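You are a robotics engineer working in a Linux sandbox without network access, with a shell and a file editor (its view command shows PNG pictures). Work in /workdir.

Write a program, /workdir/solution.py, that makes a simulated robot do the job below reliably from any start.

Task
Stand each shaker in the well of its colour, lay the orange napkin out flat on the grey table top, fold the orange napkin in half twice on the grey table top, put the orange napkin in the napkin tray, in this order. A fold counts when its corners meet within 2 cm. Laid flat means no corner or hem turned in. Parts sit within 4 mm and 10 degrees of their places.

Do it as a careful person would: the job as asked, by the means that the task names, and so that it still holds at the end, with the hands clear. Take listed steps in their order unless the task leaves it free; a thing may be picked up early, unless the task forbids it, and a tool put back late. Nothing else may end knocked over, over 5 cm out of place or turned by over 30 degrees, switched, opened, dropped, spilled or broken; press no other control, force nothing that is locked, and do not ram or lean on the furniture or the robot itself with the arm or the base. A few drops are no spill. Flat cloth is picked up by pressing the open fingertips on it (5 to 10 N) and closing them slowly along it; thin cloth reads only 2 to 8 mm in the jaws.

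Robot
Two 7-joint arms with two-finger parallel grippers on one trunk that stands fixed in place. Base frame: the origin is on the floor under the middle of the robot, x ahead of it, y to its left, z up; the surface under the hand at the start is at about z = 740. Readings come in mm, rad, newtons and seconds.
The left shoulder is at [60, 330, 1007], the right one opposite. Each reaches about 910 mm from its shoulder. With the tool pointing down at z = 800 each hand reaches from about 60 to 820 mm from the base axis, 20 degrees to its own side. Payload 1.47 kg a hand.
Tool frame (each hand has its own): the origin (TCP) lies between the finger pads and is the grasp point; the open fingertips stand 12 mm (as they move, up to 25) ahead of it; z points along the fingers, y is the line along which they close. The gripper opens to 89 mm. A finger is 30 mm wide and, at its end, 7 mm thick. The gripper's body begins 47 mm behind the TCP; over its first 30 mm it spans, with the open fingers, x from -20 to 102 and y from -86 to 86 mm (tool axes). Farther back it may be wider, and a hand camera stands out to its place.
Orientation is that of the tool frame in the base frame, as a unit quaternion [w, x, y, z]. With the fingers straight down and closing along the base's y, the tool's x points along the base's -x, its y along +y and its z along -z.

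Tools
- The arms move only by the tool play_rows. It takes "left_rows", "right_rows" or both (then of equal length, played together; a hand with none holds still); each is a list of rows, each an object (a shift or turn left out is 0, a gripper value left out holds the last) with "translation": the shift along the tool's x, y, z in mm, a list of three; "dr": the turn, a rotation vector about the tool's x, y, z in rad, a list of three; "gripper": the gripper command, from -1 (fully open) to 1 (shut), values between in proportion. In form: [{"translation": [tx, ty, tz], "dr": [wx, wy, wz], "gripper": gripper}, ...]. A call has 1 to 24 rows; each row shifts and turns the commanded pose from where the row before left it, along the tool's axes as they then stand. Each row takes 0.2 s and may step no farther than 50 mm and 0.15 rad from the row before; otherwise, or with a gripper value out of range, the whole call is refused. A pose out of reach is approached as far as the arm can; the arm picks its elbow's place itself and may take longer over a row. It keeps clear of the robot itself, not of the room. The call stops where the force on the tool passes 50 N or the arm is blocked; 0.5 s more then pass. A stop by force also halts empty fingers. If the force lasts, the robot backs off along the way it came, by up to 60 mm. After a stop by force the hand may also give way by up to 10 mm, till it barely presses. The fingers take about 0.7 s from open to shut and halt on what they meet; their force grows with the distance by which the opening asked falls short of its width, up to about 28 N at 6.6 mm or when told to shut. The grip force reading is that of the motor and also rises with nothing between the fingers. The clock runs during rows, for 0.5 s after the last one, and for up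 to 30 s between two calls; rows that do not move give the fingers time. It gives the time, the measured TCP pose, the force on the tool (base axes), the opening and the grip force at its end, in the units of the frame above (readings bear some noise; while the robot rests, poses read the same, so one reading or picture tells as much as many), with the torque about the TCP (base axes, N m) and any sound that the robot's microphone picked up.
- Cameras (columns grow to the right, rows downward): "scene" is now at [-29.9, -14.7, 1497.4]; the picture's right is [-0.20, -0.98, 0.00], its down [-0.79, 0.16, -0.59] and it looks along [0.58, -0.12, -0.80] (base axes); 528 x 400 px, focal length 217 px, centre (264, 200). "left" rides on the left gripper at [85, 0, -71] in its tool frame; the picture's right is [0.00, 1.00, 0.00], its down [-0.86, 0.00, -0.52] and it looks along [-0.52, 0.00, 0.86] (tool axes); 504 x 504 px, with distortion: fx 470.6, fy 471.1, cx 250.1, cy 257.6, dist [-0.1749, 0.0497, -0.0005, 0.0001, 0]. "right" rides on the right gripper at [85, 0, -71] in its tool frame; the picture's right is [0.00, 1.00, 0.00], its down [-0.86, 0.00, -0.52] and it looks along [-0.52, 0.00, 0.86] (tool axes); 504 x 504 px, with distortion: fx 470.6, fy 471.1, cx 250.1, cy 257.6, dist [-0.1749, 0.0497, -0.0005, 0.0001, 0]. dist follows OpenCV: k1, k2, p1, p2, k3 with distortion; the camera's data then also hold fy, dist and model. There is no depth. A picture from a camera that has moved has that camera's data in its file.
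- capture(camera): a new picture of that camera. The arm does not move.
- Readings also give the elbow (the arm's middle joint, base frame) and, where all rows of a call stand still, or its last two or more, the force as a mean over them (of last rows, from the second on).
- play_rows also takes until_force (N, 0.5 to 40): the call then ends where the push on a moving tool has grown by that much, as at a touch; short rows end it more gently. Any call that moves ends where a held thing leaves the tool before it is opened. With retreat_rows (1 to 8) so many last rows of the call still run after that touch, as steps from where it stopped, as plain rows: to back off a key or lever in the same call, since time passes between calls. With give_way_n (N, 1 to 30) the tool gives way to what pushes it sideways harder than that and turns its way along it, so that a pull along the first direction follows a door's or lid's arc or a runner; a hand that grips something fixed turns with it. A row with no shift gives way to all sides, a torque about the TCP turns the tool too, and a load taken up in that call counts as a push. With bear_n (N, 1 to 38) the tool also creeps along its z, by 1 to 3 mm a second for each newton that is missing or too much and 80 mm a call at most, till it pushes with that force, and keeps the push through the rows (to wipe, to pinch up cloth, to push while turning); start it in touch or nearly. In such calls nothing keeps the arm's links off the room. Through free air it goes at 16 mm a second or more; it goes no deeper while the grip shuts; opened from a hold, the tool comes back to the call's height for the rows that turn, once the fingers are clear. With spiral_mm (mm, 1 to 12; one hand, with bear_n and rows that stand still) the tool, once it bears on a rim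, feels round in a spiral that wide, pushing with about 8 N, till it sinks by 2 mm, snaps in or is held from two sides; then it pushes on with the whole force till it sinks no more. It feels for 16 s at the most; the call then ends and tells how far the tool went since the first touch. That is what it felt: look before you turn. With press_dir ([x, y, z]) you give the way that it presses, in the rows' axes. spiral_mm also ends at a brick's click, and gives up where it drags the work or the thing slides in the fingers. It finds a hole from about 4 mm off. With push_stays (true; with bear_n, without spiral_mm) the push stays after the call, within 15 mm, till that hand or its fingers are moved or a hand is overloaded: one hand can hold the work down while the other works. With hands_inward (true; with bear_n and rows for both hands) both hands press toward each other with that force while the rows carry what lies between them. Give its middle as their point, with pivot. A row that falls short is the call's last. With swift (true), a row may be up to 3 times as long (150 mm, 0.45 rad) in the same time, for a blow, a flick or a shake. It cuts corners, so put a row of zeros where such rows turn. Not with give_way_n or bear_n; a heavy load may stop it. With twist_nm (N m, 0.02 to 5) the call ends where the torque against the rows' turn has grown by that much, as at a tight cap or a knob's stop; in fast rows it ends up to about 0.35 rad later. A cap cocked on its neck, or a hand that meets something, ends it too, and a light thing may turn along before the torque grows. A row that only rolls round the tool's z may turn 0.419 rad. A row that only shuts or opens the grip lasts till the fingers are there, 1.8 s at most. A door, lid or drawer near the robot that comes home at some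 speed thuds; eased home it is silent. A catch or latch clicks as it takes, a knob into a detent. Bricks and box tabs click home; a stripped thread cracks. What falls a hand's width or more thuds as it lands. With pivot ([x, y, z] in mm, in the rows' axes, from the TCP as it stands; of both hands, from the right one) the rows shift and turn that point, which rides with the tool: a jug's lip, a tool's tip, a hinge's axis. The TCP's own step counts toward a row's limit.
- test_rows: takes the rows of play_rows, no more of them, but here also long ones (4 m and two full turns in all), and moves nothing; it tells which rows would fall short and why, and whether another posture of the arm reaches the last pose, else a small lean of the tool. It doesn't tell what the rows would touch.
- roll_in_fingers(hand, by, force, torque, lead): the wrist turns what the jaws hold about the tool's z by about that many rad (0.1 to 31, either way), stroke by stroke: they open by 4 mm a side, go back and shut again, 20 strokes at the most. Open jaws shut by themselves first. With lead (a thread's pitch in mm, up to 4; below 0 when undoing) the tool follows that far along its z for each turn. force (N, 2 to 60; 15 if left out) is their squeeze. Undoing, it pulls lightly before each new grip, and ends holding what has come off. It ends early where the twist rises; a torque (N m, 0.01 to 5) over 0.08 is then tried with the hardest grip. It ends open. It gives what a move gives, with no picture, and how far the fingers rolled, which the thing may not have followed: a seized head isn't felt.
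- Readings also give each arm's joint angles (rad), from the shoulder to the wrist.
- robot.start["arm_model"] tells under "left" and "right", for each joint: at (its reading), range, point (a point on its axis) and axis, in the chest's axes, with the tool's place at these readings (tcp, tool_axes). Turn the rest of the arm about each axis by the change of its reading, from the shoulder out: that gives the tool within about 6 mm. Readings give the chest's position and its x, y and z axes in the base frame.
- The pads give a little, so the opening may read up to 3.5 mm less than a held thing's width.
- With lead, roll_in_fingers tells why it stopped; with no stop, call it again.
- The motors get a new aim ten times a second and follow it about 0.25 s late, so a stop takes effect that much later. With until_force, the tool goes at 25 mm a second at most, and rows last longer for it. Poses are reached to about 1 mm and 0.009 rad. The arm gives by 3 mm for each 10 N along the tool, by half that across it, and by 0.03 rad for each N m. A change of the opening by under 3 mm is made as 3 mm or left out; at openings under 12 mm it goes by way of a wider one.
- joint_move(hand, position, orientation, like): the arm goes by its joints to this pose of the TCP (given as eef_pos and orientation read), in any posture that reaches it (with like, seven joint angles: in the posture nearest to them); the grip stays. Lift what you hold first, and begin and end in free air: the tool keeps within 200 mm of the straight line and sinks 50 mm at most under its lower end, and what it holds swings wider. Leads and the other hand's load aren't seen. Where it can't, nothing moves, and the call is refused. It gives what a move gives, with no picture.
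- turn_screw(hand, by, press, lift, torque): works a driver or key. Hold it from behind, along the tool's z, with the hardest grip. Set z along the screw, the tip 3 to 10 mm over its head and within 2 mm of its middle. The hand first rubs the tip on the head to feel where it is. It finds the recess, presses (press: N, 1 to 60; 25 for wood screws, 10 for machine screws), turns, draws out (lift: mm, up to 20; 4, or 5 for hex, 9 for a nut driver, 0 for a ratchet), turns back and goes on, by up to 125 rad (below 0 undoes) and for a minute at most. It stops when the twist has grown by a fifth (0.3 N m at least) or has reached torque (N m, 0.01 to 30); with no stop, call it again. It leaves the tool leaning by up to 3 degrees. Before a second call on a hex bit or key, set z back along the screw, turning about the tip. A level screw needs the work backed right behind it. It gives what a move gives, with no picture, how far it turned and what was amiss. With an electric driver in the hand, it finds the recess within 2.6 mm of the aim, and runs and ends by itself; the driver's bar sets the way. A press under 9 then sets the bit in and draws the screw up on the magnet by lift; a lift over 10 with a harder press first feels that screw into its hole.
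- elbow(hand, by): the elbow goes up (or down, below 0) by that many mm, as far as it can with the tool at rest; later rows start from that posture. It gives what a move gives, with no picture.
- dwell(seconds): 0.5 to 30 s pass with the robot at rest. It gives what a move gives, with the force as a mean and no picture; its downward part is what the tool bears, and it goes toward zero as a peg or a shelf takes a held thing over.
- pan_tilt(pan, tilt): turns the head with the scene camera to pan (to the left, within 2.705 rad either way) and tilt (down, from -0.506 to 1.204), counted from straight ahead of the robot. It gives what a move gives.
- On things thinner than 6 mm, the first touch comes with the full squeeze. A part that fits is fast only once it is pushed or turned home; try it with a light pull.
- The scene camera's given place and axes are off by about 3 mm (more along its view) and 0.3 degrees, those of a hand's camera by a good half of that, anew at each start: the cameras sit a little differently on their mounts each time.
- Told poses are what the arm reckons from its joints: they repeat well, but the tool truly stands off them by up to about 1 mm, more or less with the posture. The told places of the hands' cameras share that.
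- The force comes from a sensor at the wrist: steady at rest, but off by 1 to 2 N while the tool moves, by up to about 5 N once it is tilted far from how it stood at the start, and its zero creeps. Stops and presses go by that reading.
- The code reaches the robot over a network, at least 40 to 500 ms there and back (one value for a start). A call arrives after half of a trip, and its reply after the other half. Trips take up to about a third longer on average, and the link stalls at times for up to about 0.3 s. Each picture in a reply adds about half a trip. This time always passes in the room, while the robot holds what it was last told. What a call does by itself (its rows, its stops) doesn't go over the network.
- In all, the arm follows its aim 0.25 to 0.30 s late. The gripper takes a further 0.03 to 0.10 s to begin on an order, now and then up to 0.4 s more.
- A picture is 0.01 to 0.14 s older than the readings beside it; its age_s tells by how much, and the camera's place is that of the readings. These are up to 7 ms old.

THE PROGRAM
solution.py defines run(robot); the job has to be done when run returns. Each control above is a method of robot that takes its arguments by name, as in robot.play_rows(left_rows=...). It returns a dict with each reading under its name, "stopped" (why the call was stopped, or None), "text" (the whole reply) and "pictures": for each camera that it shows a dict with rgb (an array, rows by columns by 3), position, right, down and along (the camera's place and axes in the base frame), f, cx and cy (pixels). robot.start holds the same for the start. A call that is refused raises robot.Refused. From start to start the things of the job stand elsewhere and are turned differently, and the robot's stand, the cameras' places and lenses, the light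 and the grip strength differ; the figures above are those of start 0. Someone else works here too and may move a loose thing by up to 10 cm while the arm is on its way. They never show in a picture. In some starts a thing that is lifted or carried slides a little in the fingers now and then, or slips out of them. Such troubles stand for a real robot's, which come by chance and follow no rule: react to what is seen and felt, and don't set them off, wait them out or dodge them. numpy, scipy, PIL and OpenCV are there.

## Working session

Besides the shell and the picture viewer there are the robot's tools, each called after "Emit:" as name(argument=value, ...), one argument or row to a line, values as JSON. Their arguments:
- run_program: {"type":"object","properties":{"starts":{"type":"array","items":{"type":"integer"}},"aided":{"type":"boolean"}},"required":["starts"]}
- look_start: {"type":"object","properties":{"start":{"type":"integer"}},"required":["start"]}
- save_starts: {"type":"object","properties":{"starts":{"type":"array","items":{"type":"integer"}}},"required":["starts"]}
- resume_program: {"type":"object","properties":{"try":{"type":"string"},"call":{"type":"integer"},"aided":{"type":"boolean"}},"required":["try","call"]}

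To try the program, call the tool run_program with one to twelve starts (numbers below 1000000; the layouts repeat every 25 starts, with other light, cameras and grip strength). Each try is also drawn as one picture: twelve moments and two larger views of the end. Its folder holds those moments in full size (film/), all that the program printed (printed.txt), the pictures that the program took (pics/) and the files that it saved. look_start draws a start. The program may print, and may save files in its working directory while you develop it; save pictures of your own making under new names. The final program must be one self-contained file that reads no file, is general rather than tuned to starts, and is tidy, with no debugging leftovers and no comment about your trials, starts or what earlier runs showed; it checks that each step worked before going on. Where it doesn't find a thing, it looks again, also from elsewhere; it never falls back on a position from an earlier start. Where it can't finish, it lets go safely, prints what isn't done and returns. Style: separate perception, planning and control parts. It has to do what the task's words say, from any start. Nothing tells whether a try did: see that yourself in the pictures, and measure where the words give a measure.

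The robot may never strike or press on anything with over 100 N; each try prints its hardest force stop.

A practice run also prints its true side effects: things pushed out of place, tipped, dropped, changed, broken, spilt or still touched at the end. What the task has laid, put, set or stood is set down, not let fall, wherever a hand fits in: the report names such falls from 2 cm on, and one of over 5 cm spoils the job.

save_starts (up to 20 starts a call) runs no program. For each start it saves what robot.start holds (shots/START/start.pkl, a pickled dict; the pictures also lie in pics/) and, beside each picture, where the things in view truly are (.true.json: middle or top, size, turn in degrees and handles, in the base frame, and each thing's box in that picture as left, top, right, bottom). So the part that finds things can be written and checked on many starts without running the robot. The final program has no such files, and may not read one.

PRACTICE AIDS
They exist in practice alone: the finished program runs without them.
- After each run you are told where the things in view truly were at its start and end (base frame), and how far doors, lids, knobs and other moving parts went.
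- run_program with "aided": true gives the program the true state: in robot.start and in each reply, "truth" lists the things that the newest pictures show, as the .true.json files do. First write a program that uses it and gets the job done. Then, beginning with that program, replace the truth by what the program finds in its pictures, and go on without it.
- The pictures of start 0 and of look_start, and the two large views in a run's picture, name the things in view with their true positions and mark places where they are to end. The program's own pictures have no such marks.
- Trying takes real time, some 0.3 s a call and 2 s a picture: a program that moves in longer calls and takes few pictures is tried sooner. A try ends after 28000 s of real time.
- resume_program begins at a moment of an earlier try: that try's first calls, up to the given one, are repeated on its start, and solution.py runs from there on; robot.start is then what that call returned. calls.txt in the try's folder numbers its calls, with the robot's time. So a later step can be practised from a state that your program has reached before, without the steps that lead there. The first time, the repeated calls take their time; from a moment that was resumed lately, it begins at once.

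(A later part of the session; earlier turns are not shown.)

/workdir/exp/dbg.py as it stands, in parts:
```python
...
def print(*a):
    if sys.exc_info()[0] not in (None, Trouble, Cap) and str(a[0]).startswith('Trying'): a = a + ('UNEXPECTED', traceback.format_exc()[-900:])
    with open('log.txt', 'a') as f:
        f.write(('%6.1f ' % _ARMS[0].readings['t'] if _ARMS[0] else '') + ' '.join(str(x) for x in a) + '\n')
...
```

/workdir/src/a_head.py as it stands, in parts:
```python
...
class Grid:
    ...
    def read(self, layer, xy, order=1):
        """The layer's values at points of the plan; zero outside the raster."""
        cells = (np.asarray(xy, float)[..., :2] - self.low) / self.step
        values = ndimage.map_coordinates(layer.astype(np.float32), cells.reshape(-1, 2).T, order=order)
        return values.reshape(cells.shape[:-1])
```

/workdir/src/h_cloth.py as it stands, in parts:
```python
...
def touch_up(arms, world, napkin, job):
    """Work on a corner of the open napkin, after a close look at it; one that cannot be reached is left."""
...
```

```bash
cd /workdir && cat > t63.py <<'EOF'
import glob,re,numpy as np,ast
out=[]
for f in sorted(glob.glob('runs/07*/log.txt')+glob.glob('runs/06*/log.txt')+glob.glob('runs/05*/log.txt')):
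    L=open(f).read().split('\n')
    def truth(x): return np.array(ast.literal_eval(re.search(r'(\[\[.*?\]\])',x).group(1)),float)
    def flaws(x): return np.array(re.findall(r'-?\d+\.\d*',x.split('corner_flaws')[1]),float).reshape(2,4)
    def corner(c,k):
        m=c.mean(0); want=[(-1,1),(-1,-1),(1,-1),(1,1)][k]
        return c[np.argmax((c[:,:2]-m[:2])@want)], int(np.argmax((c[:,:2]-m[:2])@want))
    for i,l in enumerate(L):
        m=re.search(r"> touch_up.*kind='(\w+)', corner=(\d), gap=([\d.]+)",l)
        if not m: continue
        k=int(m.group(2))
        b=next((x for x in L[i::-1] if 'TRUTH' in x),None); fb=next((x for x in L[i::-1] if 'corner_flaws' in x),None)
        fa=None;a=None
        for x in L[i+1:]:
            if '> hang' in x or '> make_fold' in x: break
            if 'TRUTH' in x and a is None: a=x
            if 'corner_flaws' in x: fa=x;break
        if None in (b,fb,fa,a): continue
        pic=next((re.search(r'n\d+c\.png',x).group(0) for x in L[i+1:i+6] if re.search(r'n\d+c\.png',x)),'')
        cb,idx=corner(truth(b),k)
        out.append((m.group(1),int(cb[2]),flaws(fb)[0,k],flaws(fb)[1,k],flaws(fa)[0,k],flaws(fa)[1,k],int(corner(truth(a),k)[0][2]),k,idx,f[5:-8],pic))
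seen=set()
for r in sorted(out):
    if r[2]>7 and r[:6] not in seen: seen.add(r[:6]); print('%s z%d gap %4.1f h %4.1f -> gap %4.1f h %4.1f z%d  k%d own%d %s %s'%r)
EOF
python3 t63.py
```

```text
bend z754 gap 11.1 h 12.0 -> gap  7.9 h  0.3 z741  k2 own2 064_start22 n0228c.png
bend z755 gap 11.9 h 18.8 -> gap  7.5 h  0.8 z741  k0 own0 078_start55 n0295c.png
bend z757 gap  7.4 h 10.6 -> gap 14.9 h  0.0 z743  k1 own1 064_start17 n0375c.png
bend z759 gap  8.8 h 18.5 -> gap  1.0 h  0.2 z741  k3 own3 064_start24 n0247c.png
bend z759 gap 10.9 h 16.4 -> gap  1.8 h  0.0 z741  k3 own2 071_start45 n0550c.png
bend z760 gap 13.8 h 15.1 -> gap  6.2 h  3.2 z745  k2 own0 064_start9 n0736c.png
bend z762 gap 12.8 h 20.9 -> gap  6.2 h  2.4 z743  k1 own0 078_start57 n1022c.png
bend z766 gap 12.7 h 24.7 -> gap  6.7 h  0.0 z741  k2 own2 064_start14 n0248c.png
stroke z741 gap  7.5 h  0.7 -> gap -0.8 h  1.2 z741  k0 own0 078_start66 n0268c.png
stroke z741 gap  7.5 h  0.8 -> gap  0.1 h  0.9 z741  k0 own0 078_start55 n0365c.png
stroke z741 gap  7.9 h  0.3 -> gap  6.2 h  1.9 z741  k2 own2 064_start22 n0280c.png
stroke z741 gap  8.5 h  0.9 -> gap  2.6 h  0.0 z741  k2 own2 076_start48 n0513c.png
stroke z741 gap  8.8 h  0.0 -> gap  1.2 h  0.0 z741  k0 own0 076_start48 n0480c.png
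stroke z741 gap  9.1 h  3.1 -> gap -0.6 h  0.0 z741  k0 own0 078_start53 n0252c.png
stroke z741 gap  9.8 h  0.0 -> gap  0.8 h  0.0 z741  k0 own0 078_start73 n0419c.png
stroke z741 gap  9.9 h  0.0 -> gap  3.3 h  0.0 z741  k0 own0 064_start13 n0254c.png
stroke z741 gap 10.8 h  2.1 -> gap  1.8 h  0.0 z741  k2 own3 078_start56 n0799c.png
stroke z741 gap 10.9 h  0.1 -> gap 11.5 h  1.3 z741  k3 own3 078_start55 n0387c.png
stroke z741 gap 11.1 h  0.0 -> gap  3.6 h  2.3 z747  k0 own1 078_start56 n0767c.png
stroke z741 gap 11.2 h  5.3 -> gap 11.8 h  5.3 z741  k0 own3 071_start48 n0510c.png
stroke z741 gap 11.3 h  0.8 -> gap  0.7 h  0.0 z741  k3 own3 078_start59 n0471c.png
stroke z741 gap 11.3 h  1.4 -> gap 11.8 h  2.6 z741  k3 own3 078_start55 n0661c.png
stroke z741 gap 11.3 h  3.0 -> gap  1.9 h  0.0 z741  k3 own3 064_start14 n0266c.png
stroke z741 gap 11.4 h  0.0 -> gap  4.3 h  0.0 z741  k2 own2 078_start59 n0845c.png
stroke z741 gap 11.5 h  0.0 -> gap  4.0 h  0.0 z741  k2 own2 078_start59 n0450c.png
stroke z741 gap 11.6 h  0.0 -> gap  2.6 h  2.0 z741  k1 own0 078_start57 n0720c.png
stroke z741 gap 11.6 h  2.4 -> gap 12.4 h  2.3 z741  k3 own3 078_start55 n0919c.png
stroke z741 gap 11.6 h  4.0 -> gap  0.2 h  0.0 z741  k3 own3 064_start22 n0255c.png
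stroke z741 gap 11.8 h  2.4 -> gap  2.1 h  0.0 z741  k3 own3 071_start45 n0214c.png
stroke z741 gap 11.8 h  3.1 -> gap 12.2 h  3.3 z741  k2 own3 064_start9 n0370c.png
stroke z741 gap 11.9 h  0.0 -> gap -1.3 h  0.0 z741  k1 own0 071_start48 n0470c.png
stroke z741 gap 12.1 h  3.7 -> gap -0.8 h  1.5 z741  k0 own0 076_start33 n0399c.png
stroke z741 gap 12.2 h  3.3 -> gap  2.1 h  0.0 z741  k2 own3 064_start9 n0400c.png
stroke z741 gap 12.7 h  2.2 -> gap 11.3 h  1.4 z741  k3 own3 078_start55 n0626c.png
stroke z741 gap 12.9 h  0.0 -> gap  0.6 h  0.0 z741  k0 own0 078_start52 n0278c.png
stroke z741 gap 12.9 h  0.9 -> gap  1.0 h  0.0 z741  k3 own2 078_start57 n1067c.png
stroke z741 gap 13.0 h  3.1 -> gap 11.6 h  2.4 z741  k3 own3 078_start55 n0884c.png
stroke z741 gap 13.2 h  0.0 -> gap  5.4 h  0.0 z741  k0 own3 071_start45 n0526c.png
stroke z741 gap 13.5 h  5.1 -> gap  0.4 h  0.0 z741  k2 own3 078_start56 n0367c.png
stroke z741 gap 13.6 h  0.0 -> gap  2.8 h  0.0 z741  k0 own0 078_start59 n0813c.png
stroke z741 gap 14.0 h  5.7 -> gap  1.7 h  0.0 z741  k3 own3 064_start0 n0355c.png
stroke z741 gap 15.7 h  8.3 -> gap 10.9 h  0.1 z741  k3 own3 078_start55 n0333c.png
stroke z741 gap 16.7 h  1.1 -> gap  3.9 h  5.4 z746  k3 own3 064_start17 n0350c.png
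stroke z741 gap 17.9 h  6.0 -> gap 11.2 h  5.3 z741  k0 own3 071_start48 n0457c.png
stroke z741 gap 18.4 h  4.5 -> gap  1.9 h  0.0 z741  k2 own3 078_start54 n0366c.png
stroke z741 gap 24.4 h  0.0 -> gap 25.3 h  0.5 z741  k2 own1 071_start48 n0525c.png
stroke z741 gap 26.0 h  0.9 -> gap 24.4 h  0.0 z741  k2 own1 071_start48 n0486c.png
stroke z743 gap  7.1 h  2.1 -> gap  1.3 h  1.2 z742  k2 own2 076_start33 n0425c.png
stroke z743 gap  9.3 h  0.0 -> gap -1.4 h  0.4 z741  k3 own0 064_start9 n0370c.png
stroke z743 gap 14.9 h  0.0 -> gap  1.4 h  3.8 z746  k1 own1 064_start17 n0413c.png
stroke z744 gap 16.9 h  0.0 -> gap  0.8 h  3.3 z747  k1 own1 078_start52 n0293c.png
stroke z744 gap 17.1 h  0.0 -> gap  0.1 h  2.5 z747  k1 own1 078_start53 n0266c.png
stroke z745 gap 13.1 h  5.1 -> gap -0.8 h  1.0 z743  k1 own2 078_start56 n0781c.png
stroke z746 gap 14.3 h  1.8 -> gap -0.2 h  3.1 z747  k1 own1 078_start59 n0829c.png
stroke z747 gap 15.6 h  4.1 -> gap  2.9 h  4.7 z746  k0 own1 078_start56 n0351c.png
stroke z747 gap 17.6 h  1.7 -> gap  1.5 h  2.8 z746  k0 own3 078_start57 n0706c.png
stroke z747 gap 24.7 h  0.0 -> gap 11.7 h  6.2 z750  k3 own3 078_start73 n0470c.png
stroke z748 gap 10.4 h  1.2 -> gap  3.1 h  5.7 z751  k1 own1 076_start33 n0411c.png
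stroke z748 gap 13.1 h  4.1 -> gap -0.1 h  1.7 z743  k3 own0 078_start54 n0383c.png
stroke z748 gap 15.2 h  0.0 -> gap  2.4 h  4.4 z747  k1 own1 078_start55 n0314c.png
stroke z748 gap 15.5 h  3.5 -> gap  0.2 h  1.5 z743  k2 own2 078_start73 n0451c.png
stroke z748 gap 16.3 h  5.7 -> gap  4.9 h  4.8 z746  k1 own1 076_start48 n0494c.png
stroke z748 gap 21.2 h  2.9 -> gap  2.3 h  2.6 z746  k3 own1 064_start9 n0766c.png
stroke z749 gap  9.4 h  2.7 -> gap  0.7 h  0.0 z741  k0 own0 071_start37 n0384c.png
stroke z749 gap 12.6 h  4.0 -> gap  1.7 h  2.3 z746  k1 own1 078_start51 n0336c.png
stroke z749 gap 12.6 h  5.3 -> gap  2.8 h  3.5 z746  k1 own1 078_start66 n0281c.png
stroke z749 gap 12.8 h  6.9 -> gap  2.2 h  4.2 z747  k1 own1 071_start43 n0626c.png
stroke z749 gap 14.3 h  2.9 -> gap  8.0 h  6.3 z750  k3 own3 076_start33 n0444c.png
stroke z749 gap 17.3 h  1.8 -> gap  4.8 h  7.1 z750  k1 own1 064_start24 n0232c.png
stroke z750 gap  8.0 h  6.3 -> gap  4.5 h  4.4 z748  k3 own3 076_start33 n0473c.png
stroke z750 gap 10.2 h  5.0 -> gap  4.1 h  5.5 z750  k2 own1 071_start45 n0537c.png
stroke z750 gap 10.9 h  6.9 -> gap  2.0 h  4.2 z747  k1 own1 078_start73 n0432c.png
stroke z750 gap 11.7 h  6.2 -> gap  8.0 h  9.3 z753  k3 own3 078_start73 n0497c.png
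stroke z750 gap 14.6 h  1.1 -> gap  1.3 h  4.6 z747  k1 own1 064_start13 n0266c.png
stroke z751 gap  8.5 h  9.0 -> gap  1.6 h  5.7 z746  k2 own2 064_start17 n0334c.png
stroke z751 gap  8.5 h  9.2 -> gap -2.5 h  3.3 z746  k0 own0 064_start24 n0221c.png
stroke z752 gap 10.8 h  7.6 -> gap  0.4 h  3.6 z748  k0 own1 064_start9 n0340c.png
stroke z752 gap 17.3 h  2.0 -> gap  7.5 h  9.5 z755  k2 own1 078_start57 n0733c.png
stroke z752 gap 18.0 h 10.1 -> gap  4.2 h  6.9 z749  k0 own1 078_start54 n0338c.png
stroke z753 gap 11.9 h  8.2 -> gap  0.6 h  4.3 z748  k1 own1 078_start59 n0434c.png
stroke z754 gap 11.7 h  4.7 -> gap  2.7 h  6.8 z750  k0 own1 071_start33 n0296c.png
stroke z756 gap 23.0 h  0.0 -> gap  4.8 h  0.0 z745  k2 own3 078_start57 n1049c.png
stroke z759 gap 21.2 h 13.9 -> gap  1.1 h  7.5 z751  k1 own1 071_start37 n0398c.png
stroke z760 gap 17.8 h 18.9 -> gap -1.2 h  3.8 z744  k2 own2 064_start0 n0339c.png
stroke z761 gap 18.0 h 11.8 -> gap  7.4 h 10.6 z757  k1 own1 064_start17 n0321c.png
stroke z762 gap 17.1 h 22.4 -> gap -1.6 h  4.4 z745  k3 own0 078_start56 n0386c.png
stroke z764 gap 19.0 h 26.8 -> gap  3.0 h 15.3 z756  k3 own3 078_start53 n0286c.png
stroke z764 gap 19.3 h 24.8 -> gap  2.9 h 15.0 z755  k3 own3 064_start13 n0280c.png
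stroke z765 gap 20.1 h 22.7 -> gap  3.2 h 14.8 z756  k3 own3 078_start52 n0314c.png
unroll z741 gap 11.5 h  1.3 -> gap 13.2 h  0.0 z741  k3 own3 078_start55 n0420c.png
unroll z741 gap 11.8 h  2.6 -> gap 14.4 h  1.2 z741  k3 own3 078_start55 n0696c.png
unroll z741 gap 11.8 h  5.3 -> gap 16.0 h  0.0 z741  k0 own3 071_start48 n0551c.png
unroll z741 gap 12.4 h  2.3 -> gap 13.9 h  1.4 z741  k3 own3 078_start55 n0956c.png
```

```bash
cd /workdir && cat > t64.py <<'EOF'
import glob,cv2,numpy as np,sys,json,re
def pic_at(run,t):
    rows=[l.split() for l in open(f'runs/{run}/calls.txt')]
    caps=[(float(r[1]),i) for i,r in enumerate([r for r in rows if r[3].startswith('capture')])]
    i=min(caps,key=lambda c:abs(c[0]-t-.5))[1]
    fs=sorted(glob.glob(f'runs/{run}/pics/*.png')); fs=[f for f in fs if not f.split('/')[-1].startswith('000')]
    return fs[i]
ims=[]
for run,t in [('078_start55',333),('078_start55',387),('078_start55',420),('078_start55',884),('071_start48',457),('071_start48',486),('078_start54',366),('078_start56',367),('078_start59',471),('078_start59',450),('078_start52',278),('078_start57',1067)]:
    f=pic_at(run,t); im=cv2.imread(f)[170:420,130:380]; im=cv2.resize(im,(330,330),interpolation=cv2.INTER_CUBIC); im=cv2.convertScaleAbs(im,alpha=1.3)
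    cv2.putText(im,f'{run[4:]} {t}',(3,15),0,.5,(255,0,0),1); ims.append(im)
cv2.imwrite('m0.png',np.vstack([np.hstack(ims[i:i+4]) for i in range(0,12,4)]))
EOF
python3 t64.py
```

```text
(no output)
```

View /workdir/m0.png

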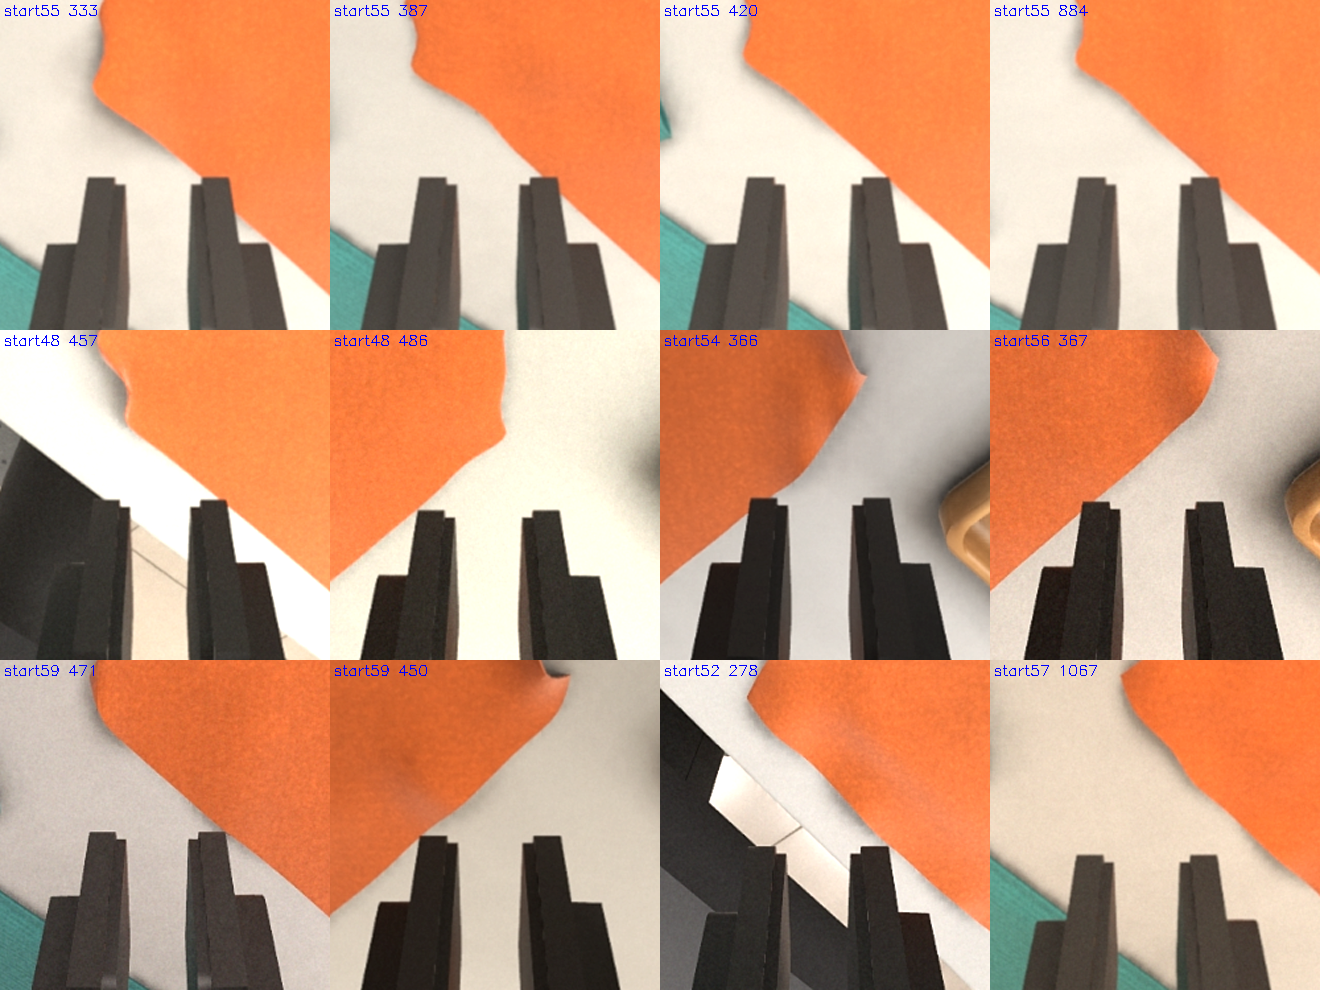

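```bash
cd /workdir && S(){ sed -n "/hang_and_lay call $2 /,/ TRUTH/p" runs/078_start$1/log.txt | sed 's/array//g; s/, */,/g; s/  */ /g' | grep -E "rub|carry|pull_taut|STOP|Try|SWING" | cut -c1-150; echo; }; S 57 144; S 57 283; S 54 520; S 54 413; S 54 140; grep -h -B1 -A1 "pull_taut" runs/07[168]*/log.txt | grep pull_taut | awk '{printf "%d ", $4}'; echo; awk '$1>250 && $1<261' runs/078_start57/joints.txt | cut -c1-200
```

```text
 237.7 rub ('l',(46.0,0.0),([495.7,-43.1,766.2]),2.0,([1.7,0.7,8.1]))
 240.1 carry ('l',([0.1,0.3,0.3]),2.0)
 250.9 rub ('r',(46.0,0.0),([ 465.5,-186.9,766.7]),11.9,([0.3,0.2,7.8]))
 255.4 carry ('l',([-2.5,-8.2,2.5]),2.0) ('r',([-1.5,8.2,2. ]),11.6)
 258.0 STOPPED stopped in row 4 (left hand): the held thing left the tool; the commanded pose is now the measured one
 258.0 = pull_taut 190.0
 260.4 carry ('l',([-0.5,0.3,-0. ]),0.0) ('r',([ 0.1,-1.1,-0.7]),10.5)
 260.4 Trying again: the napkin has slipped from the left hand

 492.2 rub ('l',(46.0,0.0),([312.4,6. ,766.4]),2.0,([-1.3,1.6,8.7]))
 494.5 carry ('l',([0.4,0. ,0.3]),2.0)
 506.0 rub ('r',(46.0,0.0),([ 294.3,-142.1,765.7]),2.4,([0. ,0.6,5.8]))
 510.2 carry ('l',([ -5. ,-10.3,0.7]),2.0) ('r',([-1.4,10.3,0.3]),2.4)
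 517.0 STOPPED stopped in row 4 (left hand): the held thing left the tool; the commanded pose is now the measured one
 517.0 = pull_taut 220.0
 520.4 carry ('l',([ 0.1,-0.3,0.4]),0.0) ('r',([-0.8,-0.9,-0.5]),1.7)
 520.4 Trying again: the napkin has slipped from the left hand

 976.8 rub ('r',(46.0,0.0),([487.4,-76.8,767. ]),2.3,([0.3,0.7,6.7]))
 978.9 carry ('r',([0.5,0. ,1.1]),2.3)
 992.5 rub ('l',(46.0,0.0),([355.3,43.7,767.4]),11.7,([ 0. ,-0.3,7.7]))
 997.4 carry ('l',([-0.1,0.3,0.9]),10.9) ('r',([ 0. ,0.1,-0.3]),2.3)
1008.7 STOPPED stopped in row 3 (left hand): the held thing left the tool; the commanded pose is now the measured one
1008.7 = pull_taut 251.3409309938113
1011.0 carry ('l',([ 0.2,0.7,-0.2]),0.0) ('r',([-0.2,-0.3,-0.7]),2.3)
1011.0 Trying again: the napkin has slipped from the left hand

 759.6 rub ('r',(46.0,0.0),([322.1,76.2,767. ]),1.6,([-1.6,0.6,7.1]))
 761.9 carry ('r',([ 0.1,-0. ,0.5]),1.6)
 780.4 rub ('l',(46.0,0.0),([378.5,91. ,766.2]),8.2,([-4.6,-3.3,7.5]))
 784.1 STOPPED stopped in row 9 (right hand): the held thing left the tool; the commanded pose is now the measured one
 784.1 carry ('l',([ 5. ,75.6,-147.5]),2.3) ('r',([-130.1,134.5,-149.7]),0.0)
 784.1 Trying again: the napkin has slipped from the right hand

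 242.0 rub ('l',(46.0,0.0),([480.8,-79.2,765.4]),2.0,([1.4,0.7,7.8]))
 244.3 carry ('l',([-0. ,-0.1,0.7]),2.0)
 247.5 Trying again: the napkin's corner cannot be taken where it now lies

181 197 325 226 213 224 230 225 244 215 275 232 201 203 214 195 235 208 193 213 224 212 223 194 213 202 232 214 232 251 210 228 224 241 204 201 178 226 214 223 202 226 184 190 265 182 220 215 211 195 207 175 233 212 223 225 230 183 184 
 250.9 move<rub<take_corner                      -0.18  0.71  0.78  2.07  0.17  0.38 -0.86  494  -29  772 |  0.29  0.25  0.04  2.40  0.03  0.49 -0.02  466 -187  767
 251.7 move<lift<take_corner                     -0.18  0.71  0.78  2.07  0.17  0.38 -0.86  494  -29  772 |  0.29  0.24  0.04  2.40  0.03  0.50 -0.02  464 -188  770
 255.4 move<carry_cloth<hang_and_lay              0.07 -0.30  0.64  1.92  0.20  1.46 -0.12  336   22 1098 |  0.41 -0.49  0.13  2.13  0.08  1.49 -0.27  336 -142 1097
 256.9 move<tension<pull_taut                     0.07 -0.29  0.64  1.91  0.18  1.47 -0.12  336   23 1097 |  0.41 -0.50  0.13  2.14  0.07  1.49 -0.27  338 -144 1097
 258.0 move<tension<pull_taut                     0.06 -0.31  0.61  1.93  0.15  1.50 -0.14  343   51 1092 |  0.39 -0.50  0.11  2.14  0.03  1.52 -0.29  340 -168 1093
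 260.4 move<carry_cloth<hang_and_lay              0.36 -0.81  0.71  2.47  0.50  1.36  0.00  152   35  990 |  0.60 -1.11  0.32  2.72  0.28  1.52 -0.06  153 -156  990
```

```bash
cd /workdir; wc -l src/*.py; cat src/h_cloth.py
```

```text
   224 src/a_head.py
   383 src/b_percep.py
   223 src/c_napkin.py
   310 src/d_plan.py
   431 src/e_clothplan.py
   216 src/f_control.py
   241 src/g_shakers.py
   378 src/h_cloth.py
    35 src/i_run.py
   112 src/lib0.py
  2553 total


# ---- napkin ------------------------------------------------------------------------------------------

def locate_tray(arms, world):
    if tray := find_tray([look_down(arms, world.tray.centre)], world.table):
        world.tray = tray
    else:
        survey(arms, world)


def view_napkin(arms, world, yaw=0.0):
    """A top view of the whole napkin; where it isn't in view, it is looked for again."""
    for height in (500.0, 530.0, 560.0, 560.0):
        z = TABLE_Z + world.floor(world.napkin) + 1.5 + 2.5 * world.folds
        try:
            napkin = Napkin(look_down(arms, world.napkin, height, yaw), Grid.around(world.napkin, 290, 1.0), z)
        except Trouble:
            survey(arms, world)
            continue
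        world.napkin = napkin.outline.min(0) / 2 + napkin.outline.max(0) / 2
        if not napkin.cut_off:
            return napkin
    raise Trouble("the napkin is not wholly in view")


def measure_napkin(arms, world):
    """A top view of the napkin, and its quad free of the camera's error."""
    yaws = (-0.9, 0.9)
    centre, views = world.napkin, []
    for yaw in yaws:
        world.napkin = centre
        views.append(view_napkin(arms, world, yaw=yaw))
    if norm(views[0].centre - views[1].centre) > 9.0:
        raise Trouble("the napkin has been moved")
    return views[1], without_camera_error([view.quad for view in views], yaws)


def take_corner(arms, world, napkin, hand, corner, yaw, drawing=False):
    """Pinch one layer at a corner, after a close look at it. Returns how far in from the tip it is held."""
    kind = "top layer" if world.folds or napkin.spread > 0.8 else "all layers"
    for _ in range(3):
        arms.hover({hand: edge_pinch(corner.tip, corner.outward, yaw, TIP_PINCHES[kind], 1)})
        close = Napkin(arms.look(hand), Grid.around(corner.tip, 90, 0.7), napkin.z)
        seen = [c for c in close.corners if norm(c.tip - corner.tip) < 45 and c.outward @ corner.outward > 0.7]
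        corner = max(seen, key=lambda c: c.sharpness - norm(c.tip - corner.tip) / 100, default=corner)
        if np.linalg.norm(close.outline - corner.tip, axis=1).min() > 12.0:
            raise Trouble("the napkin's corner is not where it lay")
        pinch = edge_pinch(corner.tip, corner.outward, closing_yaw(corner.outward, yaw), TIP_PINCHES[kind], 1, drawing)
        if pinch_cost(world, hand, pinch.start, pinch.yaw) == math.inf:
            raise Trouble("the napkin's corner cannot be taken where it now lies")
        arms.touch_down({hand: pinch}, world.floor(pinch.start))
        arms.rub({hand: pinch}, 8.0)
        if arms.holds_cloth(hand, 1.3):
            arms.lift(8.0, hand)
            return TIP_PINCHES[kind][1]
        arms.rub({hand: pinch.reverse()}, 4.0)
        kind = "deeper"
    raise Trouble(f"the {hand} hand gets no hold on the napkin's corner")


def hem_poses(middle, yaw, span, height, yaws):
    """Both hands' poses at the ends of a held hem that lies square to this yaw."""
    return {hand: reaching_pose(hand, middle + SIDES[hand] * span / 2 * left_of(heading(yaw)), height, tool_frame(yaws[hand]))
            for hand in HANDS}


def pull_taut(arms, middle, yaw, span, yaws):
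    """Part the hands by steps till the hem between them is taut. Returns the span at which it is just straight."""
    def tension():
        arms.move({hand: [Step(*pose), Step(rows=3)] for hand, pose in hem_poses(middle, yaw, span, 330.0, yaws).items()})
        return (arms.force("right") - arms.force("left"))[:2] @ left_of(heading(yaw)) / 2

    slack = tension()
    while span < 1.24 * NAPKIN_SIDE and all(map(arms.holds_cloth, HANDS)):
        span += 10.0
        pull = tension() - slack
        if pull > 1.2:
            return span - 2.0 - 1.5 * pull
    return span


def hang_and_lay(arms, world, napkin, plan):
    """Take two corners, let the napkin hang from them and draw it down onto the work area."""
    area = world.work_area
    first, second = plan.corners
    world.hangs, world.tried = world.hangs + 1, [corner.tip for corner in plan.corners.values()]
    arms.make_way(second, plan.corners[first].tip)
    depths = {first: take_corner(arms, world, napkin, first, plan.corners[first], plan.yaws[first])}
    arms.carry_cloth([{first: aside_pose(arms.fingertips(first)[:2], arms.pose(first)[1], corner_point(plan.corners[second]))}], 25.0)
    depths[second] = take_corner(arms, world, napkin, second, plan.corners[second], plan.yaws[second], drawing=True)
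    tips = {hand: arms.fingertips(hand)[:2] for hand in HANDS}
    away, aside = unit(tips[first] - tips[second]), arms.pose(first)[1]

    span = np.clip(norm(tips[first] - tips[second]), 180.0, 200.0)
    apart = np.clip(span - norm(tips[first] - tips[second]), 0.0, 40.0)
    start, start_yaw = (tips[first] + tips[second]) / 2, azimuth(tips["left"] - tips["right"]) - math.pi / 2
    hang = area.point(-plan.lead * 40.0)
    way = [{first: fingertip_pose(tips[first] + 0.75 * apart * away, 40.0, aside),
            second: fingertip_pose(tips[second] - 0.25 * apart * away, 40.0, arms.pose(second)[1])}]
    for share, height in ((0.33, 170.0), (0.66, 280.0), (1.0, 330.0)):
        yaws = {hand: plan.yaws[hand] + share * (plan.laid_yaws[hand] - plan.yaws[hand]) for hand in HANDS}
        way.append(hem_poses(start + share * (hang - start), start_yaw + share * wrap(area.yaw - start_yaw), span, height, yaws))
    arms.carry_cloth(way, 30.0)
    span = pull_taut(arms, hang, area.yaw, span, plan.laid_yaws)

    is_diagonal = span > NAPKIN_SIDE
    length = NAPKIN_SIDE / math.sqrt(2) if is_diagonal else 0.5 * span + 115.0
    way = [hem_poses(area.point(plan.lead * (length - 122.0 - before)), area.yaw, span, max(height, 4.0), plan.laid_yaws)
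           for before, height in laying_way(length, 65.0)]
    arms.carry_cloth(way[:1], 25.0)
    arms.carry_cloth(way[1:], 20.0)
    for hand in HANDS:
        arms.feel_down(hand, TABLE_Z + 15.0, 3.0)
    gap = max(depths.values()) + 8.0
    arms.rub({hand: Stroke(np.zeros(2), (gap / 2 + 2.0) * laid_outward(area, hand, plan.lead), plan.laid_yaws[hand], (0.0, gap))
              for hand in HANDS}, 6.0)
    arms.lift(30.0, *HANDS)
    world.laid_down(area.centre, [] if is_diagonal else [arms.fingertips(hand)[:2] for hand in HANDS])


def inspect_corners(arms, napkin):
    """How far each corner of the open napkin is turned in and how high it stands, as seen from both sides."""
    across = -unit(napkin.quad.sides[0])
    arms.travel({hand: (at_height(napkin.centre + SIDES[hand] * 165.0 * across, TABLE_Z + 350.0), tool_frame(azimuth(SIDES[hand] * across)))
                 for hand in HANDS}, FULL_GAP)
    views = [Napkin(arms.look(hand), napkin.grid, napkin.z) for hand in HANDS]
    if any(view.cut_off or np.abs(view.quad.corners - napkin.quad.corners).max() > 14.0 for view in views):
        raise Trouble("the napkin has been moved")
    return corner_flaws(views, napkin.quad)


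def bend_back(arms, hand, corner, outward, yaw):
    """Take a tip that curls up and turn it inward like a page: held upright, it is thereby bent the other way."""
    def at(depth, height, **options):
        return Step(*fingertip_pose(corner - depth * outward, height, tool_frame(yaw)), **options)

    arms.move({hand: [at(20, 30, gap=48.0), at(20, 4, rows=3), Step(gap=10.0, rows=2), Step(gap=0.0), Step()]})
    if arms.holds_cloth(hand):
        way = [at(*point) for point in BEND_WAY] + [Step(rows=4)] + [at(*point) for point in BEND_WAY[3:0:-1]]
        arms.move({hand: way + [at(40, 44)]}, pace=14.0)
    arms.move({hand: [Step(gap=16.0), at(0, 45), at(-5, 70)]}, pace=14.0)


def touch_up(arms, world, napkin, job):
    """Work on a corner of the open napkin, after a close look at it; one that cannot be reached is left."""
    k, quad, outward = job.corner, napkin.quad, napkin.quad.diagonal(job.corner)
    cost, hand, yaw = corner_pinch(world, quad, k)
    if cost < math.inf:
        arms.make_way(other_hand(hand), quad.corners[k])
        arms.hover({hand: smoothing_stroke(quad.corners[k], outward, yaw, 0.0)})
        corner = hem_crossing(arms.look(hand), quad, k, napkin.z)
        if job.kind == "bend":
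            bend_back(arms, hand, corner, outward, yaw)
        else:
            stroke = (smoothing_stroke if job.kind == "stroke" else unrolling_stroke)(corner, outward, yaw, job.gap)
            arms.touch_down({hand: stroke})
            arms.rub({hand: stroke}, 8.0)
            arms.lift(25.0, hand)
    world.touch_ups.append(job)


def slide_napkin(arms, world, napkin, hand, stroke):
    """Press the shut fingers on the napkin's leading edge and draw it along."""
    arms.make_way(other_hand(hand), min(stroke.start, stroke.end, key=lambda xy: SIDES[hand] * xy[1]))
    arms.hover({hand: stroke})
    close = Napkin(arms.look(hand), Grid.around(stroke.start, 90, 1.0), napkin.z)
    if not close.grid.read(close.mask, stroke.start, order=0):
        raise Trouble("the napkin has been moved")
    arms.touch_down({hand: stroke}, 15.0)
    arms.rub({hand: stroke}, 6.0)
    arms.lift(25.0, hand)
    world.napkin = world.napkin + stroke.end - stroke.start


def trail_out(arms, world, hand):
    """Lay the napkin that hangs from one hand across the work area, so that it trails behind the hand."""
    area = world.work_area
    ahead = unit(area.point(-0.6, SIDES[hand]) - area.centre)
    frame = tool_frame(closing_yaw(ahead, arms.yaw(hand)))
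    way = [reaching_pose(hand, area.centre + (160.0 - before) * ahead, max(height, 5.0), frame)
           for before, height in laying_way(330.0, 20.0)]
    arms.move({hand: [Step(*reaching_pose(hand, arms.fingertips(hand)[:2], 330.0, arms.pose(hand)[1]))]}, pace=30.0)
    arms.move({hand: [Step(*pose) for pose in way]}, pace=24.0)
    world.laid_down(area.centre)


def draw_out(arms, world, napkin):
    """Lift the napkin by one tip and trail it across the work area, which bares other corners."""
    plan = plan_draw(world, napkin)
    if plan is None:
        raise Trouble("the napkin lies where no hand can take it")
    hand, tip, yaw = plan
    arms.make_way(other_hand(hand), min(tip.tip, world.work_area.point(0.0, -SIDES[hand] * 150.0), key=lambda xy: SIDES[hand] * xy[1]))
    take_corner(arms, world, napkin, hand, tip, yaw)
    trail_out(arms, world, hand)
    let_go(arms, world)


def let_go(arms, world):
    """Lay down whatever the hands still hold, and open them."""
    empty = [hand for hand in HANDS if not arms.holds_cloth(hand)]
    holding = [hand for hand in HANDS if hand not in empty]
    if empty:
        arms.set_gap(48.0, *empty)
        arms.lift(40.0, *empty)
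    if len(holding) == 1 and arms.fingertips(holding[0])[2] > TABLE_Z + 35.0:
        arms.make_way(empty[0], world.work_area.point(0.0, SIDES[empty[0]] * 150.0))
        trail_out(arms, world, holding[0])
    if holding:
        arms.move({hand: [Step(arms.position(hand) - max(arms.fingertips(hand)[2] - TABLE_Z - 10.0, 0.0) * UP)] for hand in holding}, pace=20.0)
        arms.set_gap(48.0, *holding)
        arms.lift(40.0, *holding)


def open_up(arms, world, napkin):
    """Hang the napkin from two corners; while none are surely in view, it is slid about, which draws its pleats out."""
    plan, goal = plan_spread(world, napkin), world.work_area.centre
    if not world.folds and world.slides < 2 and (plan is None or plan.doubt > SURE_PAIR and napkin.spread < 0.6):
        world.slides += 1
        if norm(goal - napkin.centre) < 60.0:
            goal = goal + 60.0 * unit(min(napkin.corners, key=lambda corner: corner.doubt, default=napkin.blunt_corner(0)).outward)
        if slide := plan_slide(world, napkin, goal):
            return slide_napkin(arms, world, napkin, *slide)
    return hang_and_lay(arms, world, napkin, plan) if plan else draw_out(arms, world, napkin)


def flatten(arms, world, napkin):
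    """Take one step toward a flat napkin in the work area. Returns whether it lay so already."""
    goal = world.work_area.centre
    jobs = plan_touch_ups(world, napkin, *inspect_corners(arms, napkin)) if is_spread(napkin) else None
    cramped = any(corner_pinch(world, napkin.quad, job.corner)[0] == math.inf for job in jobs or [])
    if jobs is not None and norm(goal - napkin.centre) > (8.0 if cramped else 40.0) and (slide := plan_slide(world, napkin, goal)):
        slide_napkin(arms, world, napkin, *slide)
    elif jobs:
        for job in jobs:
            touch_up(arms, world, napkin, job)
    elif jobs is None or wavy_corners(napkin, 8.0 + min(world.hangs, 3)).any():
        open_up(arms, world, napkin)
    else:
        return True
    return False


def come_down(arms, world, napkin, strokes):
    """Set the fingertips on the napkin where their strokes start, after a look that shows it unmoved."""
    for hand in set(HANDS) - set(strokes):
        arms.make_way(hand, napkin.centre)
    arms.hover(strokes)
    hand = next(iter(strokes))
    if not napkin.is_unmoved(arms.look(hand)):
        raise Trouble("the napkin has been moved")
    arms.touch_down(strokes, world.floor(strokes[hand].start))


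def make_fold(arms, world, napkin, fold):
    """Make the first fold."""
    middle = np.mean([pinch.start for pinch in fold.pinches.values()], axis=0)
    come_down(arms, world, napkin, fold.pinches)
    arms.rub(fold.pinches, 8.0)
    if not all(map(arms.holds_cloth, HANDS)):
        arms.rub({hand: pinch.reverse() for hand, pinch in fold.pinches.items()}, 4.0)
        raise Trouble("the fingers get no hold on the line of the fold")

    ahead = heading(azimuth(fold.lead) + fold.turn)

    def poses(point, height, turn, lean=0.0):
        spin = turn_matrix(turn * UP)[:2, :2]
        return {hand: reaching_pose(hand, point + spin @ (pinch.start - middle), height, leaned(tool_frame(pinch.yaw + turn), ahead, lean))
                for hand, pinch in fold.pinches.items()}

    way = [poses(fold.end - before * ahead, max(height, 8.0), fold.turn, fold.lean * np.interp(height, (0, 25, 55), (1, 0.67, 0)))
           for before, height in laying_way(FOLD_HANG, 50.0)]
    arms.carry_cloth([poses(middle, FOLD_HANG + 15.0, 0.0), way[0]], 20.0)
    arms.carry_cloth(way[1:], 16.0)
    leaving = [poses(fold.end + beyond * ahead, height, fold.turn, fold.lean) for beyond, height in ((28.0, 22.0), (36.0, 60.0))]
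    arms.move({hand: [Step(gap=18.0), Step(rows=2), *(Step(*waypoint[hand]) for waypoint in leaving)] for hand in HANDS}, pace=10.0)
    world.napkin, world.creases, world.hangs, world.tried = fold.end - 50.0 * ahead, [ahead], 0, []
    world.first_folds += 1


def sweep_up(arms, world, napkin, hand, pinch, thickness):
    """Take all layers at an edge of the folded napkin; in the jaws they must read this thick."""
    come_down(arms, world, napkin, {hand: pinch})
    arms.rub({hand: pinch}, 9.0)
    world.misses = 0 if arms.holds_cloth(hand, thickness) else world.misses + 1
    if world.misses:
        arms.rub({hand: pinch.reverse()}, 4.0)
        raise Trouble("the fingers do not hold all layers of the napkin")


def flip_over(arms, world, napkin, flip):
    """Make the second fold; before the end is laid down, a look shows where the other end now lies."""
    hand = flip.hand
    sweep_up(arms, world, napkin, hand, flip.pinch, 3.5)
    arms.carry_cloth([{hand: flip.pose(*point)} for point in FLIP_RISE], 14.0)
    arms.move({hand: [Step()]})
    shift = flip.correction(corner_shift(arms.look(hand), flip.strip, [2, 3], napkin.z))
    arms.carry_cloth([{hand: (position + shift, frame)} for position, frame in (flip.pose(*point) for point in FLIP_FALL)], 14.0)
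    arms.move({hand: [Step(position + shift, frame, gap, rows=2) for position, frame, gap in flip.leaving()]}, pace=10.0)
    world.napkin, world.presses = flip.strip.centre + NAPKIN_SIDE / 4 * flip.ahead, 0
    world.creases.append(-flip.ahead)


def press_hem(arms, world, napkin):
    """The second fold's pinch leaves the top hem standing up: stroke it out, crease it the other way and smooth it."""
    if plan := plan_hem_press(world, napkin.quad):
        hand, outward = plan
        come_down(arms, world, napkin, {hand: outward})
        for stroke in (outward, outward.reverse(), outward):
            arms.rub({hand: stroke}, 6.0)
        arms.lift(40.0, hand)
    world.presses += 1


def put_in_tray(arms, world, napkin, tow):
    """Slide the folded napkin over the tray's rim by its closed corner; lifted clear, it would fall open."""
    hand, twist = tow.hand, 0.0
    sweep_up(arms, world, napkin, hand, tow.pinch, 1.3)
    arms.lift(18.0, hand)
    for before in tow.stations:
        arms.carry_cloth([{hand: tow.pose(before, twist)}], 16.0)
        if before in TRAY_CHECKS:
            twist = np.clip(twist - trailing_angle(arms.look("scene"), arms.fingertips(hand)[:2], tow.ahead), -0.8, 0.8)
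            arms.carry_cloth([{hand: tow.pose(before, twist)}], 16.0)
    arms.move({hand: [Step(gap=24.0), Step(rows=2)]})
    arms.lift(60.0, hand)
    world.napkin = world.tray.centre


def fold_further(arms, world):
    """Make the fold that is due."""
    napkin, quad = measure_napkin(arms, world)
    plan, make = ((plan_first_fold, make_fold), (plan_second_fold, flip_over))[world.folds]
    if fold := plan(world, quad):
        make(arms, world, napkin, fold)
    else:
        open_up(arms, world, napkin)


def napkin_round(arms, world):
    """Look, and do what is due next for the napkin. Returns whether it lies folded in the tray."""
    if world.folds == 2 and world.presses:
        locate_tray(arms, world)
    napkin = view_napkin(arms, world)
    if is_spread(napkin):
        world.creases = []
    if not world.folds:
        if flatten(arms, world, napkin):
            fold_further(arms, world)
        return False
    in_tray, smooth = bool(world.floor(napkin.centre)), is_smooth(napkin, world.folds)
    square = is_folded(napkin, world.folds, 8.0 + min(world.first_folds, 4) + 5.0 * in_tray)
    if square and world.folds == 2 and not in_tray and world.presses < (1 if smooth else 2):
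        press_hem(arms, world, napkin)
    elif not (square and smooth):
        (open_up if world.folds == 1 else draw_out)(arms, world, napkin)
    elif world.folds == 1:
        fold_further(arms, world)
    elif overhang(world, napkin) > 0.0 and (tow := plan_tow(world, napkin)):
        put_in_tray(arms, world, napkin, tow)
    elif overhang(world, napkin) > 12.0:
        draw_out(arms, world, napkin)
    else:
        return True
    return False


def room_round(arms, world):
    """Choose the work area, and slide the stand off if it is in the napkin's way. Returns whether that is settled."""
    if world.retreats:
        survey(arms, world)
    world.work_area = plan_work_area(world)
    shift = plan_stand_retreat(world) if world.retreats < 3 else None
    if shift is not None:
        world.retreats += 1
        slide_stand(arms, world, shift, 0.0)
    return shift is None
```

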